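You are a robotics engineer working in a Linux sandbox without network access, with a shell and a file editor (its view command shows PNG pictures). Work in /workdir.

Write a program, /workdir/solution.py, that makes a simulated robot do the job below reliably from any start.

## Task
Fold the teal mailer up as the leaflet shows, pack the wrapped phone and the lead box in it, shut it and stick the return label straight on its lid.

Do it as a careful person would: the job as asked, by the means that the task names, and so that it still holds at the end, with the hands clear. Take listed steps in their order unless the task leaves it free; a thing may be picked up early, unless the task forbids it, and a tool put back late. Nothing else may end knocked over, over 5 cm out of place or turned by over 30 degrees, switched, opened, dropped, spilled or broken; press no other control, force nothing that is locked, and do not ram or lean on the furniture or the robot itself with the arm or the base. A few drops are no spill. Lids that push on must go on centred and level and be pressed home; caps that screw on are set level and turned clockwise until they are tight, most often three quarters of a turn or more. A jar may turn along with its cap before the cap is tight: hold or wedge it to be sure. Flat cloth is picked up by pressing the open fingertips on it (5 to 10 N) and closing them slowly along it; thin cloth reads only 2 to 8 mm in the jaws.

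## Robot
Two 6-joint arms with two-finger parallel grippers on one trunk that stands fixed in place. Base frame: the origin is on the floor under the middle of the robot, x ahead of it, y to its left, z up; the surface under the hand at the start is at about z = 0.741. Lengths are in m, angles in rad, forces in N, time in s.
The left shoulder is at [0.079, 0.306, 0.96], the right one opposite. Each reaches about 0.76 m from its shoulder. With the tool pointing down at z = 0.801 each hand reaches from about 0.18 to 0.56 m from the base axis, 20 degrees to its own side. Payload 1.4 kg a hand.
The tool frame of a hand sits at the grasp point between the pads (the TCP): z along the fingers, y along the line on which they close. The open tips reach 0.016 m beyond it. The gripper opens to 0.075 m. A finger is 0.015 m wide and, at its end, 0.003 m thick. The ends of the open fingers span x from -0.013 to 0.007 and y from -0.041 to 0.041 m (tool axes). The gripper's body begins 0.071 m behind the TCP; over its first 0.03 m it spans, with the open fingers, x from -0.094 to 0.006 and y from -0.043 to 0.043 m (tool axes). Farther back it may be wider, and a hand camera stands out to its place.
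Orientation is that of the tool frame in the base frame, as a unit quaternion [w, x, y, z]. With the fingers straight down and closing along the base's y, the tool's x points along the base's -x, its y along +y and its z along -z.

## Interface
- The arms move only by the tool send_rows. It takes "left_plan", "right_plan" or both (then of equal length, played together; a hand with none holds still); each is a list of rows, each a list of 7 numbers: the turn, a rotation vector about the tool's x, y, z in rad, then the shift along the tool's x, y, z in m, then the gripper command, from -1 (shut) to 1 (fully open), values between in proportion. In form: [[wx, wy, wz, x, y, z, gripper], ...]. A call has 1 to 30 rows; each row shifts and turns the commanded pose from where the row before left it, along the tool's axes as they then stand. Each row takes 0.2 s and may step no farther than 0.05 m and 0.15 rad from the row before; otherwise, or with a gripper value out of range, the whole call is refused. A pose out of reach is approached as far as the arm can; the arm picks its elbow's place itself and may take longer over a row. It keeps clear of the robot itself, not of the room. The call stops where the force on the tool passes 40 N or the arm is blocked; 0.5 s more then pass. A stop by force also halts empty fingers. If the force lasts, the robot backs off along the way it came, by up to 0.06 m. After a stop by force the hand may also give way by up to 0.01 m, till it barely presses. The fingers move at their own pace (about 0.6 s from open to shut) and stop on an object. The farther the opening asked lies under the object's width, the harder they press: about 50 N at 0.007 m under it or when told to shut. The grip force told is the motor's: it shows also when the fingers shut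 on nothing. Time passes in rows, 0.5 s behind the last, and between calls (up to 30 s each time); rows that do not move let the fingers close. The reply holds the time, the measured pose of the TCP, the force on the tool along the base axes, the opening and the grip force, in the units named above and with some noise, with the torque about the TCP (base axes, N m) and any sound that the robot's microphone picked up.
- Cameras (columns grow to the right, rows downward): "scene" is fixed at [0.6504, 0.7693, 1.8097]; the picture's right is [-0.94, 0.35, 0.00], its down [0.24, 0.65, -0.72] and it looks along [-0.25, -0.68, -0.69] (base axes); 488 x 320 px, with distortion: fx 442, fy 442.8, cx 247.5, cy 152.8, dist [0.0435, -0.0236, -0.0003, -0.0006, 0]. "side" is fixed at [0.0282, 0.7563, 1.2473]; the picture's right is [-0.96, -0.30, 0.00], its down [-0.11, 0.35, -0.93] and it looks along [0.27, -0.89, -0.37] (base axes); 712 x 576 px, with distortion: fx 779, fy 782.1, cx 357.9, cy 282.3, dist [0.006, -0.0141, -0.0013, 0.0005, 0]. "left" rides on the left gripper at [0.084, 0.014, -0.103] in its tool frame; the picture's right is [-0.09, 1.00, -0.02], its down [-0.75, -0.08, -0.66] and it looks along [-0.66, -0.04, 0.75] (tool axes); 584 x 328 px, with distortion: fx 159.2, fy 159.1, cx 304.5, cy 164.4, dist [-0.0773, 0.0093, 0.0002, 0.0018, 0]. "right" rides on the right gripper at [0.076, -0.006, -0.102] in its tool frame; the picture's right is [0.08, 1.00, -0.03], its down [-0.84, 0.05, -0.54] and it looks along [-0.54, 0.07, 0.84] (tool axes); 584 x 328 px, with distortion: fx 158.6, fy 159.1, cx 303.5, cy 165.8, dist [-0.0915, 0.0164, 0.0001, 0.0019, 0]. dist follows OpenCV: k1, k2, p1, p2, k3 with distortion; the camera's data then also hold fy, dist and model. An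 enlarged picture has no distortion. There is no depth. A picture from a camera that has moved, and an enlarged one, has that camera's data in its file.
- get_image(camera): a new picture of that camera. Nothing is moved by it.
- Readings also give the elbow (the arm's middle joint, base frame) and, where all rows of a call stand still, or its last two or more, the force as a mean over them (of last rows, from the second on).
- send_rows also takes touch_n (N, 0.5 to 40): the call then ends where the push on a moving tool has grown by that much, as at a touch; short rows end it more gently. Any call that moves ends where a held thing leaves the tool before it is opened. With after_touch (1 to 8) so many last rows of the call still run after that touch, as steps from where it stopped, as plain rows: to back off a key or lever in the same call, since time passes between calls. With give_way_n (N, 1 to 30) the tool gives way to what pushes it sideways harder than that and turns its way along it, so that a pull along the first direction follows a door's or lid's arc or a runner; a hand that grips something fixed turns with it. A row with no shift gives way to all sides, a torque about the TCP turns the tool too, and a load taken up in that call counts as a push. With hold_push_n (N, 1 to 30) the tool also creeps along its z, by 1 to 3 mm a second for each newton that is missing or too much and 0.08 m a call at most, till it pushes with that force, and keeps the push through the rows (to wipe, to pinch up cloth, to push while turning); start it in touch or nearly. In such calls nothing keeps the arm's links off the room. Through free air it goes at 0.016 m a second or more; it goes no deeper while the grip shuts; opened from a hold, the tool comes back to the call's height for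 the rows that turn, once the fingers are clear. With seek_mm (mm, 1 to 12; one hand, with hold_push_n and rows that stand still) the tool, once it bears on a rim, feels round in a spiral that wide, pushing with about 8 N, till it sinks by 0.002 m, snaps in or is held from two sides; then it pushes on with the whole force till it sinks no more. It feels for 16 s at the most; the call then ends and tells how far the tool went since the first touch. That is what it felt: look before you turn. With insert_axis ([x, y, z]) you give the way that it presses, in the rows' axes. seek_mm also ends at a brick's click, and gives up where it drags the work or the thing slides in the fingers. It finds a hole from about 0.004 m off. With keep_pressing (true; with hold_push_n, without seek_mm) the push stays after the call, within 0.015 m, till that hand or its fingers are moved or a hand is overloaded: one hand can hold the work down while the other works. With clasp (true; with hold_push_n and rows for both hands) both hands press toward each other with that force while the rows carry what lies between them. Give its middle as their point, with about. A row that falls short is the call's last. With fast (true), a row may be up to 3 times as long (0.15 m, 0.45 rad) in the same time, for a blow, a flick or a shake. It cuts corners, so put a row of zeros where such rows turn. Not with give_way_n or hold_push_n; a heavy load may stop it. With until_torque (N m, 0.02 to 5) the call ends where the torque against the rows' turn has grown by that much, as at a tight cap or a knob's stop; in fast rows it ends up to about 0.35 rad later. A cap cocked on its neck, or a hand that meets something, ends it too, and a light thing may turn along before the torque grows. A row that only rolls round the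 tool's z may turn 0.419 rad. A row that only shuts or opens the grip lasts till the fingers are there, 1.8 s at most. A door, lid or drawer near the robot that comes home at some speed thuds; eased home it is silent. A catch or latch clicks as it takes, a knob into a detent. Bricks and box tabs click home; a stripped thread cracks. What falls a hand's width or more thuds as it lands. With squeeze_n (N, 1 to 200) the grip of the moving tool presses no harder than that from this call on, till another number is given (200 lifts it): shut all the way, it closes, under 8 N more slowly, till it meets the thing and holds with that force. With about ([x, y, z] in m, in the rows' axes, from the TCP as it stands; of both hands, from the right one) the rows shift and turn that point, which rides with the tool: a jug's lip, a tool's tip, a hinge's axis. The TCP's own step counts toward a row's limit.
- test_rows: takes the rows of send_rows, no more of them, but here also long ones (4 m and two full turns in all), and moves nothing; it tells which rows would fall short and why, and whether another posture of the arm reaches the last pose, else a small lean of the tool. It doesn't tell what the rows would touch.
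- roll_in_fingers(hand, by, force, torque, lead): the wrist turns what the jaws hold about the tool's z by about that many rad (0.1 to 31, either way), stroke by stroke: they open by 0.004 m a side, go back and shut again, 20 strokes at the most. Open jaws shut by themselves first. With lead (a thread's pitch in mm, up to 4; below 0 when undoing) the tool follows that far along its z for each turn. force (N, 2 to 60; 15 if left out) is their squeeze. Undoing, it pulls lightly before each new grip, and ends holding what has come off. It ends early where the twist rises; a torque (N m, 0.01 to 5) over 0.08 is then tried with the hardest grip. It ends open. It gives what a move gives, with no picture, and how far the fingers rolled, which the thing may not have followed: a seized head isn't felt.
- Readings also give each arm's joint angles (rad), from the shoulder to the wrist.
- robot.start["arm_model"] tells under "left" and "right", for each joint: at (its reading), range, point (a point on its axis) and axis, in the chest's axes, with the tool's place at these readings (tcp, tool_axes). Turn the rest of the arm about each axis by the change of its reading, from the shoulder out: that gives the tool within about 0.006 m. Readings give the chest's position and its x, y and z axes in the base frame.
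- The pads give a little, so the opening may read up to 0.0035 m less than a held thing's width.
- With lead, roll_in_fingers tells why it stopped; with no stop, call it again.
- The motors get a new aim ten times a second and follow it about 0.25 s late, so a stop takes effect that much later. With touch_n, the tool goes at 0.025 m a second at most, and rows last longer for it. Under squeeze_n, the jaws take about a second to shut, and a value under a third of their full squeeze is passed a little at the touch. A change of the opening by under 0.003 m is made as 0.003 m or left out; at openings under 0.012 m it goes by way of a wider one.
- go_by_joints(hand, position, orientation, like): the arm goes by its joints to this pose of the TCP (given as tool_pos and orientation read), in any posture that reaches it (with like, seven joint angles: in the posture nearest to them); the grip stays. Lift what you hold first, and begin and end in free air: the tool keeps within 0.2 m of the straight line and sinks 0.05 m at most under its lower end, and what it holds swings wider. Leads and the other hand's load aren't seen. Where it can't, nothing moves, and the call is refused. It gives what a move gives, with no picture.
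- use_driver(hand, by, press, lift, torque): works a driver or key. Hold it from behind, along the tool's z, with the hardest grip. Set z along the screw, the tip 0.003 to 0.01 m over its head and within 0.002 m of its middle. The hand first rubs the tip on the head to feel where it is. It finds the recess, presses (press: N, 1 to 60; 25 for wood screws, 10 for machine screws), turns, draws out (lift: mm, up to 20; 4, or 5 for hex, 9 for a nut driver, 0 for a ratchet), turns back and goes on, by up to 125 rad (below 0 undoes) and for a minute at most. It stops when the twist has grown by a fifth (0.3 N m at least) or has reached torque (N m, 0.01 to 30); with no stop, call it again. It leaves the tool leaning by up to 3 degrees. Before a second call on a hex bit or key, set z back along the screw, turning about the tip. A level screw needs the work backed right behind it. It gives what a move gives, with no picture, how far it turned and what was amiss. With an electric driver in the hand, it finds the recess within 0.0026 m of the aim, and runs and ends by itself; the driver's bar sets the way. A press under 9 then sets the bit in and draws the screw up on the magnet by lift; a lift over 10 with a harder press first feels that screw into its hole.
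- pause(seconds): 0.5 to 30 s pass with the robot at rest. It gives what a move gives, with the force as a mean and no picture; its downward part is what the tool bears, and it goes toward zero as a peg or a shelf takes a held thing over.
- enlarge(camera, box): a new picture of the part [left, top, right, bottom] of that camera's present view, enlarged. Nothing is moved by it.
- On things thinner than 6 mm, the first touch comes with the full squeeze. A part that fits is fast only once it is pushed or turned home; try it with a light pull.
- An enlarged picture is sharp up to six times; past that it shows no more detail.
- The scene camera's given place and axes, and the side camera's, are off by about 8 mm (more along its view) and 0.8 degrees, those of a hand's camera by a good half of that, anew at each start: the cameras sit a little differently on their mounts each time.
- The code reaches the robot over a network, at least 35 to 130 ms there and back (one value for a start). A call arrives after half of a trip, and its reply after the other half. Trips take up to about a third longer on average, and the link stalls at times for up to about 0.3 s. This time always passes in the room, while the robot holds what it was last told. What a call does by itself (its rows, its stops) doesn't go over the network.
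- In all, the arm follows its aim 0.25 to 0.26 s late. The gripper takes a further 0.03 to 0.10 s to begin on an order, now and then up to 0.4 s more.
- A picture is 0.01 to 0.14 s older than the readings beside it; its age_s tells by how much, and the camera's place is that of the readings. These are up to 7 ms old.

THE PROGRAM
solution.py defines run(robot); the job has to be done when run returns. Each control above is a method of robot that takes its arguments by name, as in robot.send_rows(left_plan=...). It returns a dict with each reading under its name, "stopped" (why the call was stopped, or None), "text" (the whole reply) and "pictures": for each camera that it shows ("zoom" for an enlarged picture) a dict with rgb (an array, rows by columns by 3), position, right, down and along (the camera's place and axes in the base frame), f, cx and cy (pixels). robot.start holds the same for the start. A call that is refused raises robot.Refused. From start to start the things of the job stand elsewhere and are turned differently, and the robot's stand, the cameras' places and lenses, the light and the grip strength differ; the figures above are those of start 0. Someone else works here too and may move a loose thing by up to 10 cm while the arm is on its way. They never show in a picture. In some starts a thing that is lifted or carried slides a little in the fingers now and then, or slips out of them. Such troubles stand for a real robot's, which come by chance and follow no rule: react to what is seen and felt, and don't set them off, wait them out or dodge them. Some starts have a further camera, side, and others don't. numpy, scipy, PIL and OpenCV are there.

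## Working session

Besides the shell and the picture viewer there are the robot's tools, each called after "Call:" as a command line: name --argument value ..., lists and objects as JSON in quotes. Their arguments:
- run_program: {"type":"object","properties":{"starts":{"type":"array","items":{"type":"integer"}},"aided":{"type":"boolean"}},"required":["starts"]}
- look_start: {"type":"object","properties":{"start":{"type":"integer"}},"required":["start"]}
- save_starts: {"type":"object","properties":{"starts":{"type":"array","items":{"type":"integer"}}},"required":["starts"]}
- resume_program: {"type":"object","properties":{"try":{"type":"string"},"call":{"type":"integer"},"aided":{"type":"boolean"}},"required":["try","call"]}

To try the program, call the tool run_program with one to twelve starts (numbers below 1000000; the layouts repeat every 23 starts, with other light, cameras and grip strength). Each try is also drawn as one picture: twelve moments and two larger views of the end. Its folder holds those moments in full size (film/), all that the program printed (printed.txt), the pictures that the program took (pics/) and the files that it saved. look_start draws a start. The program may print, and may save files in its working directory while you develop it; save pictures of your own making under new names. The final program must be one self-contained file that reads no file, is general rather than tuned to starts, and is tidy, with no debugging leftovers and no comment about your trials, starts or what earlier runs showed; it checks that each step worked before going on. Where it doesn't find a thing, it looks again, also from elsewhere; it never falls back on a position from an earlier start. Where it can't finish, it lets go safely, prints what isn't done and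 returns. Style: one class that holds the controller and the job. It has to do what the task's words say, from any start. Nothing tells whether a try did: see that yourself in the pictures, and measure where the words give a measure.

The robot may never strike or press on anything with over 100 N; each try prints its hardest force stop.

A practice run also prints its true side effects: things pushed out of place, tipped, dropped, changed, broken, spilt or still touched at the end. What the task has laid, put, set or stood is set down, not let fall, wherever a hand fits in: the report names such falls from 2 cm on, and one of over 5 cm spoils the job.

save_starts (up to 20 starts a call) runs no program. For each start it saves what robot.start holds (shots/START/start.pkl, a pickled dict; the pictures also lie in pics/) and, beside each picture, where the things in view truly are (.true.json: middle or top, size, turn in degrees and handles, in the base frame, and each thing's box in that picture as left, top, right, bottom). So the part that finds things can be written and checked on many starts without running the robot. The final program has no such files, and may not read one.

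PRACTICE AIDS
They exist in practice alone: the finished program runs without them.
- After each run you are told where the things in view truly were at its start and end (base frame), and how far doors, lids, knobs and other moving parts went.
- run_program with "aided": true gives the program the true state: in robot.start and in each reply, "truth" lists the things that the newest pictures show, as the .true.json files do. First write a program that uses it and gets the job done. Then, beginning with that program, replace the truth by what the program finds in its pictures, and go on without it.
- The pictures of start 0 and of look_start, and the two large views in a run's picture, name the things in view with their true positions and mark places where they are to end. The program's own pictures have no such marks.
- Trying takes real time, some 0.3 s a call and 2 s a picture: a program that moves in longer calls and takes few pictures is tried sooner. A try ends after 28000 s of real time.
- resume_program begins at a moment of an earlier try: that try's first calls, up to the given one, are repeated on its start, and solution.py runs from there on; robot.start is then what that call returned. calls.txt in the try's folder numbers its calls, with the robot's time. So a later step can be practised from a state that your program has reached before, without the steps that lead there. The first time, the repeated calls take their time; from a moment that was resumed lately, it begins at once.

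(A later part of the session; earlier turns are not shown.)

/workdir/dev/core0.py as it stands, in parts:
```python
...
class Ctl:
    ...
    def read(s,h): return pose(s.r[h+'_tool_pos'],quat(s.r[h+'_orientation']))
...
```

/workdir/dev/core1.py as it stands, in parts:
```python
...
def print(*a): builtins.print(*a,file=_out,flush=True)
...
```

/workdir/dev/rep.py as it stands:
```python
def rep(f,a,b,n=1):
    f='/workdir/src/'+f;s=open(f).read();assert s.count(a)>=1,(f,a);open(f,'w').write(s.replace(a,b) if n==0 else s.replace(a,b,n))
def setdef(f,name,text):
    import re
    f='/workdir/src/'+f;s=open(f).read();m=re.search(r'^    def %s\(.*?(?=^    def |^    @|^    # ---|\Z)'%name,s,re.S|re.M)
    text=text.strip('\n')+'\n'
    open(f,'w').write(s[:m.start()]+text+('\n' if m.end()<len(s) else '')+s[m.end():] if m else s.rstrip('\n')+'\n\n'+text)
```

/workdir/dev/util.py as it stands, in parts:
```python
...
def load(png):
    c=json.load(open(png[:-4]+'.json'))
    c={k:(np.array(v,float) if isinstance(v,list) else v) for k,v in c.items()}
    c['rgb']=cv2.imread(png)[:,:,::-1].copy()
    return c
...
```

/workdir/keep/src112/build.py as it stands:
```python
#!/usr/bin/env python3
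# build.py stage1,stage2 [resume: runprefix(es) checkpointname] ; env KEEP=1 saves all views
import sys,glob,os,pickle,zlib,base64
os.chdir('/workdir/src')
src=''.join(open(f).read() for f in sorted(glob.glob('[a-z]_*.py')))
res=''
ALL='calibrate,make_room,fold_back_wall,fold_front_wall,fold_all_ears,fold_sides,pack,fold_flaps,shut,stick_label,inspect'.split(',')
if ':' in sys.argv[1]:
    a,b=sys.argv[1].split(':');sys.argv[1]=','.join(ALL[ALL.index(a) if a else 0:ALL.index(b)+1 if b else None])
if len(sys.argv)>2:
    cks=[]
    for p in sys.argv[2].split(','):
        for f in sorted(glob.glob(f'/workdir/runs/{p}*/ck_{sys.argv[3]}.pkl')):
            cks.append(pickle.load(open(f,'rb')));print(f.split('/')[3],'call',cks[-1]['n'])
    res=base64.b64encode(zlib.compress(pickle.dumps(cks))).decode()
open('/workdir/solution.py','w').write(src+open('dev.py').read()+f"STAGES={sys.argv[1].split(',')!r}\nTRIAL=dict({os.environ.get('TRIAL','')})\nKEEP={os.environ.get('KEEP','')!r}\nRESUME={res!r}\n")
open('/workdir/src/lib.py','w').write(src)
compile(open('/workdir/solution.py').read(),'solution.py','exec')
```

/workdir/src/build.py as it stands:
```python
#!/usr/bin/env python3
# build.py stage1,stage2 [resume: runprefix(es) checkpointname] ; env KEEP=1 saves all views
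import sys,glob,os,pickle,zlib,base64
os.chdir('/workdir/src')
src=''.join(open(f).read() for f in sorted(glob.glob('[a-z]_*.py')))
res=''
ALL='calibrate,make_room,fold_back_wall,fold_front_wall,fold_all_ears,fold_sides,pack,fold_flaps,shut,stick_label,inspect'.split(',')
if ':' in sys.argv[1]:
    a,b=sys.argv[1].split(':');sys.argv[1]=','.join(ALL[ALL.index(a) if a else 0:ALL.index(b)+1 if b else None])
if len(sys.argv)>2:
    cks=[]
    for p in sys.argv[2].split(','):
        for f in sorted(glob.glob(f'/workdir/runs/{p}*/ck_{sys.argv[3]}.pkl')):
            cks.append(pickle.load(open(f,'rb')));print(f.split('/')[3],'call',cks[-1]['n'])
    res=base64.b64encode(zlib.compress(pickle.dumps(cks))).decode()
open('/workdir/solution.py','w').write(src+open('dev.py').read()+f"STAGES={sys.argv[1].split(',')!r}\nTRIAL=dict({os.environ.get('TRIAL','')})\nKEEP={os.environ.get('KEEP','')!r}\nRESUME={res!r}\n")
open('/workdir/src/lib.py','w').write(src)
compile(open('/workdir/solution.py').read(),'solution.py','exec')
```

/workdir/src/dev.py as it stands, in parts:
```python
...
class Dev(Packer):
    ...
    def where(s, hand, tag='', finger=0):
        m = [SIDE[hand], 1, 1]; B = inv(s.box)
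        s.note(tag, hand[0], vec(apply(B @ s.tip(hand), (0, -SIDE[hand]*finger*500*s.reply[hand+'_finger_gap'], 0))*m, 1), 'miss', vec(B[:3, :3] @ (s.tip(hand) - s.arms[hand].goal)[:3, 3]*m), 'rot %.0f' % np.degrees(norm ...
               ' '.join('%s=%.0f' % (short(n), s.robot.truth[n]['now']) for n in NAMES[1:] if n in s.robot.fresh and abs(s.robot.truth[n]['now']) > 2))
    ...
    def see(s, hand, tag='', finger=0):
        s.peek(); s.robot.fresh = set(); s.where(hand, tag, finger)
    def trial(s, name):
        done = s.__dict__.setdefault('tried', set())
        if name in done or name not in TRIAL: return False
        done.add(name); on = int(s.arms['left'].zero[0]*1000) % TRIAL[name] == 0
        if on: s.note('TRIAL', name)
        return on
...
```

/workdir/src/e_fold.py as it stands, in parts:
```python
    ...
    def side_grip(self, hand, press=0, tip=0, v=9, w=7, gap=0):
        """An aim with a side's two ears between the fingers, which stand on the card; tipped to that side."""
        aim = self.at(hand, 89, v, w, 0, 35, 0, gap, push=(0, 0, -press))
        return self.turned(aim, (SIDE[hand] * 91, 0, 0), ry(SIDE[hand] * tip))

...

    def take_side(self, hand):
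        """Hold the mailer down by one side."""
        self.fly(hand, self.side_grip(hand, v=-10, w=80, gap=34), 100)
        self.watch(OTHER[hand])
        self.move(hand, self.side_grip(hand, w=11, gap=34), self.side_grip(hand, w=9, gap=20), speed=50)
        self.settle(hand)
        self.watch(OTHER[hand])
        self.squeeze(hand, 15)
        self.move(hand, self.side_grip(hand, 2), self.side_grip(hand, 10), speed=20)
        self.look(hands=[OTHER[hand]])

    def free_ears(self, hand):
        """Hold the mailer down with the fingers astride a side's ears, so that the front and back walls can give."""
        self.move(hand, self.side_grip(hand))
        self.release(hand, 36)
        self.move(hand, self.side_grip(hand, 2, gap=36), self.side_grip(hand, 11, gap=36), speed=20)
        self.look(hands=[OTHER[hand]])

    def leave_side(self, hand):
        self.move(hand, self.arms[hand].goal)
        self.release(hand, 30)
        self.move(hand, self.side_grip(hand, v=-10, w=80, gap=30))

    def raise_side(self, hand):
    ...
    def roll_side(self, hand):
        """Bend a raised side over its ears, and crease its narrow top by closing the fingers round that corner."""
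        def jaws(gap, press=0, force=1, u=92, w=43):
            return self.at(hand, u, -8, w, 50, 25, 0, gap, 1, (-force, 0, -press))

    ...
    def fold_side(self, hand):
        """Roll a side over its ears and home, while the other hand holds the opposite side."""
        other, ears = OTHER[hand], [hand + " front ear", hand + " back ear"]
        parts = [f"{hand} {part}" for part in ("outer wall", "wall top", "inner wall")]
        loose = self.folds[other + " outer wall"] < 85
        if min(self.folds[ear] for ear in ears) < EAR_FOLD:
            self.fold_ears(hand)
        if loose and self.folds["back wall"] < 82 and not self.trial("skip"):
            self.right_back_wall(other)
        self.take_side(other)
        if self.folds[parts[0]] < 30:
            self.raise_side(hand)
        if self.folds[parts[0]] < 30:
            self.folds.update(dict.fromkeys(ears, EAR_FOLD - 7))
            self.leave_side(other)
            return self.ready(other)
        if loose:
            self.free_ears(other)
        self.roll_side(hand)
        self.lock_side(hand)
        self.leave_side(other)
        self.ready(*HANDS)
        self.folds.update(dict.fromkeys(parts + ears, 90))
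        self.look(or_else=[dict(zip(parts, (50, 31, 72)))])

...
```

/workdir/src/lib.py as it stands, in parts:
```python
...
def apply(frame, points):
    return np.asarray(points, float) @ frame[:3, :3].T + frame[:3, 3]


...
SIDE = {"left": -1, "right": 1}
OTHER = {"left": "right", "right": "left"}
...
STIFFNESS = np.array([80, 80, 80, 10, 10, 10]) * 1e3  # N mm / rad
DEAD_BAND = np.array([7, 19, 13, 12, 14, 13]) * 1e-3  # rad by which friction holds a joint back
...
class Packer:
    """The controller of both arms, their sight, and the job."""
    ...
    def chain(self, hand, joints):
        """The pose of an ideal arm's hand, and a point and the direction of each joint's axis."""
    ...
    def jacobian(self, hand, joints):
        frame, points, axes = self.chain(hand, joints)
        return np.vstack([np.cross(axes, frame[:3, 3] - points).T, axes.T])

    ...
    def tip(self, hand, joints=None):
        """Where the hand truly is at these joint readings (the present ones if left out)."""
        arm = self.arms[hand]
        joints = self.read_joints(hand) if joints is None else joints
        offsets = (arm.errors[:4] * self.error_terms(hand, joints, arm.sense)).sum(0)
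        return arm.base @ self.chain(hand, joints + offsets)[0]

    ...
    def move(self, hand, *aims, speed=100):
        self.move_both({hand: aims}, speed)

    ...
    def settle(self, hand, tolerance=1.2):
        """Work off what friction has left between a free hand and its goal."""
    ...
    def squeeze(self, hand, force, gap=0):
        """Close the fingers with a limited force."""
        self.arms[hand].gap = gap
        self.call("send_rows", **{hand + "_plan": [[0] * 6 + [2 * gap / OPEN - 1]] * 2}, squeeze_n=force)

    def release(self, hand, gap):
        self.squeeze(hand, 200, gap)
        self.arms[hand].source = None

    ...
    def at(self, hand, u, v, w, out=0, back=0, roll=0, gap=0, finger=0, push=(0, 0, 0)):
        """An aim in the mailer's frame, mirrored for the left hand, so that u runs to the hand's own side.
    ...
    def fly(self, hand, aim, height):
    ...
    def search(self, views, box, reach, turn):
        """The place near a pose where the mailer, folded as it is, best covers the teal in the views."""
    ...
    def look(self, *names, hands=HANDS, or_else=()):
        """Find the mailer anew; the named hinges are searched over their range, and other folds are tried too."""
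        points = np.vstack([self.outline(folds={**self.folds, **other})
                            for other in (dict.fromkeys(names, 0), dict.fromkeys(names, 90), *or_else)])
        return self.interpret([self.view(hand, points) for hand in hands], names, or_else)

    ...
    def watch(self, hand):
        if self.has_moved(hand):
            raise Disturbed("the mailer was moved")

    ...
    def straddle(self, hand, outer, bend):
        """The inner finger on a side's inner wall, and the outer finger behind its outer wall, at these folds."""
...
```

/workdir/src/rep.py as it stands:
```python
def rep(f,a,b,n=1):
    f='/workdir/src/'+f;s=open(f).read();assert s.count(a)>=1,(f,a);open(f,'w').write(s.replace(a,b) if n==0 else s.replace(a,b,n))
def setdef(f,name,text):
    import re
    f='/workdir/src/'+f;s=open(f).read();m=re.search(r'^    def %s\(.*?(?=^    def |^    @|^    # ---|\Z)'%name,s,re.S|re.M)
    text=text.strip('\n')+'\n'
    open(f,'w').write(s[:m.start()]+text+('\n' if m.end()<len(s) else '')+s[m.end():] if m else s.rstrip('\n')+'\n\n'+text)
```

```bash
cd /workdir/src; python3 - <<'E'
from rep import *
f='e_fold.py'
rep(f,' and not self.trial("skip"):',':')
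setdef(f,'free_ears','')
setdef(f,'take_side','''    def take_side(self, hand):
        """Hold the mailer down by one side; loose ears sink with the fingers, and so draw their walls upright."""
        self.fly(hand, self.side_grip(hand, v=-10, w=80, gap=34), 100)
        self.watch(OTHER[hand])
        self.move(hand, self.side_grip(hand, w=11, gap=34), speed=50)
        self.watch(OTHER[hand])
        low = self.trial('low')  # dev
        for height in (9.5, 12, 14, 16, 18):
            if low: height = 5  # dev
            if not self.arms[hand].gap:
                self.move(hand, self.side_grip(hand))
                self.release(hand, 20)
            self.move(hand, self.side_grip(hand, w=height, gap=20), speed=50)
            self.settle(hand)
            self.where(hand, 'set %.1f' % height)
            self.squeeze(hand, 15)
            self.move(hand, self.side_grip(hand, 2), self.side_grip(hand, 10), speed=20)
            self.folds.update({"front wall": 87, "back wall": 87})
            self.look(hands=[OTHER[hand]])
            if low: return  # dev
            if self.folds["front wall"] > 82 and self.folds["back wall"] > 84.5:
                return
''')
rep(f,'''        if loose:
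            self.free_ears(other)
        self.roll_side(hand)
''','''        self.roll_side(hand)
        if loose:
            self.release(other, 13)  # the walls now hang by their ears, and make way for the inner wall
''')
rep(f,'(50, 31, 72)','(52, 46, 60)')
rep(f,"force=1, u=92, w=43","force=0.8, u=92, w=43")
s=open(f).read()
while '\n\n\n' in s: s=s.replace('\n\n\n','\n\n')
open(f,'w').write(s)
E
TRIAL=low=1 ./build.py fold_sides 112_start26,112_start30,112_start24 fold_all_ears >/dev/null
```

```text
(no output)
```

Call:
resume_program --try "112_start30" --call 344 --aided true

```text
start 30: the program ran to its end; ended at 1003 s after 397 calls; force stops 0; side effects: none; picture: runs/115_start30/film.png
truly, at the start (base frame, m): teal mailer middle [0.333, 0.009, 0.749], turned -100.0 degrees; wrapped phone middle [0.435, 0.205, 0.758], turned -160.0 degrees; teal mailer inside top [0.336, 0.008, 0.75], turned -100.0 degrees; lead box middle [0.236, 0.217, 0.757], turned -21.0 degrees; return label middle [0.515, -0.289, 0.823], turned -116.0 degrees; teal mailer right outer wall middle [0.312, -0.109, 0.749], turned to -0.0 degrees (shut 90.0, open 0.0); teal mailer left inner wall middle [0.364, 0.188, 0.749], turned to 0.0 degrees (shut 90.0, open 0.0); teal mailer right wall top middle [0.306, -0.14, 0.749], turned to -0.0 degrees (shut 90.0, open 0.0); teal mailer left wall top middle [0.359, 0.158, 0.749], turned to -0.0 degrees (shut 90.0, open 0.0); teal mailer right inner wall middle [0.301, -0.171, 0.749], turned to -0.0 degrees (shut 90.0, open 0.0); teal mailer left outer wall middle [0.353, 0.127, 0.749], turned to -0.0 degrees (shut 90.0, open 0.0); teal mailer right front ear middle [0.231, -0.088, 0.749], turned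 to -0.0 degrees (shut 90.0, open 0.0); teal mailer right back ear middle [0.395, -0.117, 0.749], turned to 0.0 degrees (shut 90.0, open 0.0); teal mailer left front ear middle [0.27, 0.134, 0.749], turned to -0.0 degrees (shut 90.0, open 0.0); teal mailer front wall middle [0.249, 0.023, 0.749], turned to -0.0 degrees (shut 90.0, open 0.0); teal mailer back wall middle [0.416, -0.006, 0.749], turned to 0.0 degrees (shut 90.0, open 0.0)
truly, at the end (base frame, m): teal mailer middle [0.443, 0.098, 0.749], turned -97.0 degrees; wrapped phone middle [0.406, 0.418, 0.756], turned -92.0 degrees; teal mailer inside top [0.447, 0.097, 0.75], turned -97.0 degrees; lead box middle [0.309, 0.411, 0.757], turned -91.0 degrees; return label middle [0.515, -0.289, 0.823], turned -116.0 degrees; teal mailer left wall top middle [0.458, 0.223, 0.797], turned to 39.9 degrees (shut 90.0, open 0.0); teal mailer left inner wall middle [0.455, 0.197, 0.809], turned to 69.2 degrees (shut 90.0, open 0.0); teal mailer right inner wall middle [0.422, -0.083, 0.75], turned to 0.8 degrees (shut 90.0, open 0.0); teal mailer right front ear middle [0.399, 0.013, 0.779], turned to 87.5 degrees (shut 90.0, open 0.0); teal mailer left front ear middle [0.42, 0.191, 0.779], turned to 86.9 degrees (shut 90.0, open 0.0); teal mailer right wall top middle [0.426, -0.052, 0.749], turned to 0.8 degrees (shut 90.0, open 0.0); teal mailer left outer wall middle [0.456, 0.206, 0.772], turned to 52.0 degrees (shut 90.0, open 0.0); teal mailer right lid wing middle [0.5, -0.014, 0.863], turned to -0.9 degrees (shut 90.0, open 0.0); teal mailer left lid wing middle [0.525, 0.193, 0.863], turned to -0.8 degrees (shut 90.0, open 0.0); teal mailer right outer wall middle [0.429, -0.021, 0.749], turned to 0.0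 degrees (shut 90.0, open 0.0); teal mailer right back ear middle [0.467, 0.004, 0.779], turned to 86.2 degrees (shut 90.0, open 0.0)
truly, parts that move: teal mailer right outer wall turns from 90 (shut) to 0 (open) degrees: -0 at the start, -0 to 10.8 on the way, 0 at the end; teal mailer left inner wall turns from 90 (shut) to 0 (open) degrees: 0 at the start, 0 to 115.7 on the way, 69.2 at the end; teal mailer right wall top turns from 90 (shut) to 0 (open) degrees: -0 at the start, -0 to 0.9 on the way, 0.8 at the end; teal mailer left wall top turns from 90 (shut) to 0 (open) degrees: -0 at the start, -0 to 75.9 on the way, 39.9 at the end; teal mailer right inner wall turns from 90 (shut) to 0 (open) degrees: -0 at the start, -0 to 0.9 on the way, 0.8 at the end; teal mailer left outer wall turns from 90 (shut) to 0 (open) degrees: -0 at the start, -0 to 92.5 on the way, 52 at the end; teal mailer right front ear turns from 90 (shut) to 0 (open) degrees: -0 at the start, -0 to 89.8 on the way, 87.5 at the end; teal mailer right back ear turns from 90 (shut) to 0 (open) degrees: 0 at the start, 0 to 89.8 on the way, 86.2 at the end
```

```bash
cd /workdir; dev/Z '115_*' "" "" | sed -n '7,40p'; grep click runs/115*/out.txt | cut -c1-150
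```

```text
[374] 0.75 [433. 101.] -91.1 fw=83(84) bw=80(81) lfe=80(87) 
[376] 0.67 [433. 101.] -91.1 fw=83(84) bw=80(81) lfe=80(87) 
[376] TRIAL low 
[381] set 5.0 r (90.9,9.8,3.8) miss (2,1,-1) gap 19.9 fw=84 bw=81 lfe=87 lbe=88 rfe=87 rbe=86 
[384] 0.67 [434. 101.] -91.3 fw=83(84) bw=80(81) lfe=80(87) 
[393] raised l (81.5,-7.3,94.9) miss (3,1,-2) gap 23.8  (5,-0,0) yaw -1 lfe=90 low=90 lwt=8 liw=6
[397] 0.69 [433.  97.] -92.1 fw=83(85) bw=81(81) low=45 
[403] b55 l (53.0,-5.4,85.7) miss (-1,3,3) gap 51.1  (0,1,0) yaw 0 lfe=93 low=91 lwt=45 liw=14
[408] j30 l (72.8,-4.0,69.9) miss (-0,4,4) gap 29.7  (1,1,0) yaw -1 lfe=112 lbe=102 low=92 lwt=51 liw=10
[413] j18 l (82.8,-2.2,59.6) miss (1,6,5) gap 15.4  (1,1,0) yaw 0 lfe=116 lbe=105 low=92 lwt=76 liw=7
[418] bent l (43.2,-6.4,63.6) miss (-3,2,3) gap 56.0  (1,1,0) yaw 0 fw=85 lfe=91 lbe=95 low=90 lwt=72 liw=18
[428] down l (91.6,-7.1,11.8) miss (1,-5,-6) gap 6.6  (1,1,0) yaw -1 fw=84 lfe=90 low=90 lwt=72 liw=109
[436] down l (91.7,-8.5,10.0) miss (1,-7,-8) gap 5.9  (1,1,0) yaw -1 fw=84 lfe=90 low=90 lwt=72 liw=108
[444] down l (94.6,-14.1,3.8) miss (4,-12,-14) gap 5.9  (1,1,0) yaw -1 fw=84 lfe=90 low=90 lwt=72 liw=108
[458] 0.69 [435. 102.] -92.5 fw=83 bw=82 
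[460] 0.67 [435. 101.] -92.7 fw=83(84) bw=82(83) 
[462] 0.58 [435. 101.] -92.7 fw=83(84) bw=82(83) 
[464] set 9.5 r (88.4,10.1,9.8) miss (-1,1,0) gap 19.6 fw=84 bw=83 lwt=40 liw=64 rfe=87 rbe=86 
[467] 0.59 [438. 101.] -94.4 fw=87(88) bw=87(88) 
[473] b55 l (44.7,-10.0,95.9) miss (1,-3,-4) gap 74.9  (1,1,0) yaw -1 low=89 lwt=40
[478] j30 l (74.0,-8.6,60.5) miss (2,-1,-5) gap 30.4  (2,1,0) yaw -1 low=88 lwt=40
[483] j18 l (83.2,-8.0,54.7) miss (2,0,-1) gap 17.5  (2,1,0) yaw -1 low=86 lwt=58 liw=78
[488] bent l (47.0,-9.3,57.8) miss (0,-2,-2) gap 53.6  (2,1,0) yaw -1 fw=88 low=84 lwt=41
[498] down l (90.2,-9.1,10.1) miss (-1,-7,-8) gap 6.6  (2,1,0) yaw -1 fw=85 low=90 lwt=69 liw=112
[506] down l (90.5,-10.5,8.4) miss (-1,-8,-10) gap 5.9  (2,1,0) yaw -1 fw=85 low=90 lwt=70 liw=110
[514] down l (94.0,-15.1,2.7) miss (3,-13,-15) gap 5.6  (2,1,0) yaw -1 fw=85 low=90 lwt=70 liw=110
[528] 0.70 [440. 106.] -94.7 fw=83 bw=83 
[530] 0.68 [440. 105.] -94.7 fw=82(84) bw=82(83) 
[532] 0.59 [440. 105.] -94.8 fw=83(84) bw=82(83) 
[534] set 9.5 r (88.6,10.7,10.2) miss (-0,2,1) gap 20.3 fw=84 bw=83 lwt=40 liw=67 rfe=86 rbe=86 
[537] 0.61 [442. 103.] -95.9 fw=86(87) bw=87(87) 
[543] b55 l (45.8,-8.9,97.3) miss (2,-1,-3) gap 74.9  (0,0,0) yaw -0 low=90 lwt=40 liw=67
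[548] j30 l (74.9,-8.7,59.2) miss (2,-1,-6) gap 29.7  (1,0,0) yaw -0 low=89 lwt=41 liw=68
[553] j18 l (83.7,-8.8,53.0) miss (3,-1,-3) gap 18.9  (1,0,0) yaw -0 low=86 lwt=55 liw=81
```

```bash
cd /workdir; cat > dev/W <<'E'
#!/usr/bin/env python3
import re,glob,sys
for d in sorted(sum([glob.glob('/workdir/runs/'+p+'/out.txt') for p in sys.argv[1:]],[])):
    L=open(d).read().split('\n');out=[];last='';sets=[]
    for i,l in enumerate(L):
        if 'set ' in l and ' r (' in l: sets.append(re.search(r'set [\d.]+ r \([^,]*,[^,]*,([^)]*)\)',l)[1])
        if '] look' in l:
            last='%s/%s'%tuple((re.search(k+r'=\d+\((\d+)\)',l) or [0,'?'])[1] for k in ('fw','bw'))
            if sets and ':' not in sets[-1]: sets[-1]+=':'+last
        if 'bent r' in l: break
        for tag in ('j18 l','bent l','down l'):
            if tag in l:
                g=lambda k:(re.search(' '+k+r'=(-?\d+)',L[i-1]) or [0,'?'])[1]
                if tag[0]=='b' : out.append('\n     '*(len(out)>1)+' '.join(sets[-3:])+' > '+last);sets=[]
                out.append('%s(f%s b%s t%s)'%(tag[0],g('fw'),g('bw'),g('lwt')))
        if 'click' in l and out: out.append('CLICK')
    if out: print(d.split('/')[3].replace('start',''),'\n'.join(' '.join(out).replace(' b?','').split('\n')[:2]))
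E
chmod +x dev/W; dev/W '096*' '112*' 111_start{4,5,14}
```

```text
096_11 10.7:87/82 11.6:90/86 > 90/86 b(f92 t78) 
     9.0:90/87 > 90/87 b(f90 t57) CLICK d(f89 t88)
096_15 11.8:88/82 12.9:92/83 15.7:90/84 > 90/84 b(f92 t74) d(f91 t73) d(f91 t73) d(f91 t73) 
     11.0:87/83 13.3:92/88 11.6:88/85 > 88/85 b(f92 t22) 
096_16 10.0:90/87 > 90/87 b(f90 t81) CLICK d(f88 t88)
096_17 9.4:88/84 11.0:88/87 > 88/87 b(f88 t81) CLICK d(f88 t89)
096_18 8.8:88/84 11.4:90/88 > 90/88 b(f90 t85) CLICK d(f88 t88)
096_2 9.1:88/82 10.5:92/89 9.1:90/87 > 90/87 b(f90 t82) d(f89 t84) d(f89 t87) CLICK
096_22 9.6:89/87 > 89/87 b(f89 t82) CLICK d(f89 t89)
096_6 9.3:89/86 > 89/86 b(f89 t80) CLICK d(f89 t90)
096_8 10.2:90/89 > 90/89 b(f90 t83) CLICK d(f89 t88)
111_14 11.2:91/91 8.8:85/85 7.0:85/85 > 85/85 b(f86 t77) CLICK d(f86 t88)
111_4 9.5:82/82 12.3:87/89 > 87/89 b(f? t74) CLICK d(f88 t90)
111_5 8.0:83/80 14.5:89/89 > 89/89 b(f89 t78) CLICK d(f89 t88)
112_23 19.0:86/85 19.2:85/84 21.9:87/86 > 87/86 b(f87 b86 t82) CLICK d(f89 b88 t89)
112_25 10.8:85/85 13.1:85/85 10.9:88/89 > 88/89 b(f90 t82) CLICK d(f90 t89)
112_26 13.6:85/82 16.6:90/88 14.5:87/86 > 87/86 b(f92 t73) d(f91 t74) d(f91 t74) d(f91 t74) 
     10.4:85/84 12.2:86/85 13.7:89/88 > 89/88 b(f92 t42) d(f91 t70) d(f91 t70) d(f91 t71) 
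112_29 7.3:85/81 12.0:87/85 11.1:87/86 > 87/86 b(f87 t80) CLICK d(f89 t88)
112_30 13.5:85/85 12.1:92/90 15.2:86/86 > 86/86 b(f? t22) d(f91 t55) d(f91 t55) d(f91 t55) 
     4.6:85/84 10.7:89/88 > 89/88 b(f89 t?) d(f89 t56) d(f89 t56) d(f89 t56) 
112_31 4.7:83/84 11.2:89/90 > 89/90 b(f89 t82) CLICK d(f89 t89)
112_33 8.8:85/84 10.6:86/86 > 86/86 b(f88 t81) CLICK d(f89 t88)
112_36 6.4:85/82 10.2:87/83 11.4:86/89 > 86/89 b(f? t78) CLICK d(f87 t90)
112_38 7.0:84/81 10.3:84/86 9.8:87/88 > 87/88 b(f88 t81) CLICK d(f88 t89)
112_43 6.6:84/80 10.7:85/82 11.4:90/87 > 90/87 b(f90 t82) CLICK d(f90 t88)
112_44 11.8:86/82 13.0:86/84 13.1:89/88 > 89/88 b(f90 t80) CLICK d(f89 t88)
```

```bash
cd /workdir; cat > dev/mkck.py <<'E'
def mkck(run,base,call,nth):
    D=f'/workdir/runs/{run}/';ck=pickle.load(open(D+f'ck_{base}.pkl','rb'));j=job(run+'/',base) if 0 else Packer.__new__(Packer);j.__dict__.update(ck['d'])
    L=np.loadtxt(D+'lag.txt');idx=[i for i,l in enumerate(L) if l[0]==1 and abs(l[1]-10)<1e-6];i=idx[nth]
    j.box,j.folds=pickle.load(open(D+'look%04d.pkl'%call,'rb'))['after'];key=[]
    for h,a in j.arms.items():
        l=[l for l in L[:i+1] if l[0]==SIDE[h]][-1];a.joints=l[2:8];a.sense=l[14:20];a.push=np.array([0,0,-l[1]]);a.goal=j.tip(h,a.joints)
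        a.sent=a.joints+a.sense*DEAD_BAND+a.push@j.jacobian(h,a.joints)[:3]/STIFFNESS;a.command=j.chain(h,a.sent)[0];a.gap=0;key+=np.insert(l[8:14],2,0).tolist()
        print(h,apply(inv(j.box),a.goal[:3,3]),apply(inv(j.box),j.tip(h,l[8:14])[:3,3]))
    ck['d'].update(box=j.box,folds=j.folds,arms=j.arms);pickle.dump(dict(d=ck['d'],n=call,key=key),open(D+'ck_mid.pkl','wb'))
E
dev/T <<'E'
exec(open('/workdir/dev/mkck.py').read())
mkck('112_start26','fold_all_ears',427,5)
mkck('112_start30','fold_all_ears',438,5)
E
cd src; cat >> x_exp.py <<'E'

    def probe(self):
        hand='left'
        def st(t):
            self.see(hand,t,-1);self.where('right','   hold')
        st('start')
        way=[self.at(hand, 222, -8, 40, 35, 15, 0)] + [self.straddle(hand, outer, 14) for outer in (25, 40, 55, 70, 80)]
        self.fly(hand,way[0],130);st('out')
        self.move(hand,*way,speed=35);st('80')
        for bend in (15,35,55,75,90):
            self.move(hand,self.straddle(hand,92,bend),speed=35);st('b%d'%bend)
E
./build.py probe 112_start26,112_start30 mid; sed -n 425,428p ../runs/112_start26/calls.txt
```

```text
left [-194.  -102.2  140. ] [-193.4 -102.7  140.4]
right [91.4  7.   7.1] [91.7  2.5  7.7]
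left [-203.6 -111.5  140. ] [-203.2 -112.6  141.5]
right [91.1  8.9  6.7] [89.4  7.8  8.4]
112_start26 call 427
112_start30 call 438
425 658.0 s send_rows
426 659.6 s send_rows
427 659.6 s enlarge
428 662.7 s send_rows
```

Call:
resume_program --try "112_start26" --call 427 --aided true

```text
start 26: the program ran to its end; ended at 677 s after 36 calls; force stops 0; side effects: mailer is still touched; mailer right front ear is still touched; mailer right back ear is still touched; mailer right side is still touched; mailer left inner is still touched; picture: runs/116_start26/film.png
truly, at the start (base frame, m): teal mailer middle [0.32, -0.077, 0.74], turned -74.0 degrees; wrapped phone middle [0.576, 0.203, 0.747], turned 28.0 degrees; teal mailer inside top [0.324, -0.076, 0.741], turned -74.0 degrees; lead box middle [0.429, 0.212, 0.749], turned -87.0 degrees; return label middle [0.403, -0.345, 0.814], turned -67.0 degrees; teal mailer left inner wall middle [0.27, 0.098, 0.74], turned to 0.0 degrees (shut 90.0, open 0.0); teal mailer left wall top middle [0.279, 0.068, 0.74], turned to 0.0 degrees (shut 90.0, open 0.0); teal mailer left outer wall middle [0.287, 0.038, 0.74], turned to -0.0 degrees (shut 90.0, open 0.0); teal mailer left back ear middle [0.369, 0.055, 0.74], turned to 0.0 degrees (shut 90.0, open 0.0); teal mailer right front ear middle [0.271, -0.209, 0.74], turned to -0.0 degrees (shut 90.0, open 0.0); teal mailer right outer wall middle [0.353, -0.192, 0.74], turned to -0.0 degrees (shut 90.0, open 0.0); teal mailer front wall middle [0.239, -0.1, 0.74], turned to 0.0 degrees (shut 90.0, open 0.0); teal mailer right wall top middle [0.362, -0.222, 0.74], turned to 0.0 degrees (shut 90.0, open 0.0); teal mailer right inner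 wall middle [0.37, -0.252, 0.74], turned to 0.0 degrees (shut 90.0, open 0.0); teal mailer right back ear middle [0.432, -0.163, 0.74], turned to 0.0 degrees (shut 90.0, open 0.0); teal mailer left front ear middle [0.209, 0.009, 0.74], turned to -0.0 degrees (shut 90.0, open 0.0)
truly, at the end (base frame, m): teal mailer middle [0.444, 0.087, 0.74], turned -95.0 degrees; wrapped phone middle [0.402, 0.406, 0.747], turned 90.0 degrees; teal mailer inside top [0.448, 0.087, 0.741], turned -95.0 degrees; lead box middle [0.304, 0.399, 0.749], turned -91.0 degrees; return label middle [0.403, -0.345, 0.814], turned -67.0 degrees; teal mailer left wall top middle [0.452, 0.175, 0.799], turned to 72.6 degrees (shut 90.0, open 0.0); teal mailer left inner wall middle [0.449, 0.144, 0.798], turned to 20.7 degrees (shut 90.0, open 0.0); teal mailer right front ear middle [0.406, 0.001, 0.766], turned to 88.8 degrees (shut 90.0, open 0.0); teal mailer right outer wall middle [0.433, -0.033, 0.74], turned to 0.3 degrees (shut 90.0, open 0.0); teal mailer right back ear middle [0.467, -0.004, 0.767], turned to 88.9 degrees (shut 90.0, open 0.0); teal mailer left outer wall middle [0.452, 0.177, 0.769], turned to 89.9 degrees (shut 90.0, open 0.0); teal mailer left front ear middle [0.421, 0.178, 0.766], turned to 89.8 degrees (shut 90.0, open 0.0); teal mailer left back ear middle [0.482, 0.172, 0.767], turned to 89.6 degrees (shut 90.0, open 0.0); teal mailer right wall top middle [0.431, -0.064, 0.74], turned to 0.8 degrees (shut 90.0, open 0.0); teal mailer front wall middle [0.389, 0.092, 0.768], turned to 91.8 degrees (shut 90.0, open 0.0); teal mailer left lid wing middle [0.508, 0.186, 0.854], turned to -1.0 degrees (shut 90.0, open 0.0)
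truly, parts that move: teal mailer left inner wall turns from 90 (shut) to 0 (open) degrees: 0 at the start, 0 to 20.7 on the way, 20.7 at the end; teal mailer left wall top turns from 90 (shut) to 0 (open) degrees: 0 at the start, 0 to 72.6 on the way, 72.6 at the end; teal mailer left outer wall turns from 90 (shut) to 0 (open) degrees: -0 at the start, -0 to 90.4 on the way, 89.9 at the end; teal mailer left back ear turns from 90 (shut) to 0 (open) degrees: 0 at the start, -17.6 to 150.3 on the way, 89.6 at the end; teal mailer right front ear turns from 90 (shut) to 0 (open) degrees: -0 at the start, -18.2 to 155.1 on the way, 88.8 at the end; teal mailer right outer wall turns from 90 (shut) to 0 (open) degrees: -0 at the start, -0 to 10.1 on the way, 0.3 at the end; teal mailer front wall turns from 90 (shut) to 0 (open) degrees: 0 at the start, 0 to 145.8 on the way, 91.8 at the end; teal mailer right wall top turns from 90 (shut) to 0 (open) degrees: 0 at the start, 0 to 2.9 on the way, 0.8 at the end
```

```bash
cd /workdir; dev/Z '116_*' "" ""
```

```text
# 116_start26 
[429] start l (193.8,-102.7,140.4) miss (-0,-1,0) gap 0.0  (2,1,0) yaw 0 fw=88 bw=87
[429]    hold r (91.7,2.5,7.7) miss (0,-5,1) gap 1.8  
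[432] out l (222.6,-11.4,37.8) miss (1,-3,-2) gap 0.0  (2,1,0) yaw 0 fw=92 bw=91
[432]    hold r (92.1,2.1,3.3) miss (1,-5,-4) gap 1.6  
[437] 80 l (97.1,-9.8,95.1) miss (-1,-2,-3) gap 10.0  (2,1,0) yaw 0 low=86 lwt=3
[437]    hold r (92.1,2.1,3.3) miss (1,-5,-4) gap 1.6  
[442] b15 l (78.8,-7.8,94.5) miss (2,0,-2) gap 24.8  (2,1,0) yaw 0 low=90 lwt=13 liw=12
[442]    hold r (92.5,2.4,3.3) miss (1,-5,-4) gap 1.6  
[447] b35 l (64.4,-7.4,91.7) miss (0,1,0) gap 41.0  (2,1,0) yaw 0 low=90 lwt=30 liw=14
[447]    hold r (92.6,2.4,3.3) miss (1,-5,-4) gap 1.6  
[452] b55 l (52.6,-7.0,82.9) miss (-2,1,1) gap 51.0  (2,1,0) yaw 0 low=90 lwt=50 liw=13
[452]    hold r (92.6,2.4,3.3) miss (1,-5,-4) gap 1.6  
[457] b75 l (46.2,-7.2,71.1) miss (-2,1,1) gap 54.0  (2,1,0) yaw 0 low=90 lwt=68 liw=13
[457]    hold r (92.6,2.4,3.3) miss (1,-5,-4) gap 1.6  
[462] b90 l (43.7,-6.3,62.4) miss (-3,2,3) gap 54.0  (2,1,0) yaw 0 fw=92 low=90 lwt=72 liw=21
[462]    hold r (92.6,2.4,3.3) miss (1,-5,-4) gap 1.6  
```

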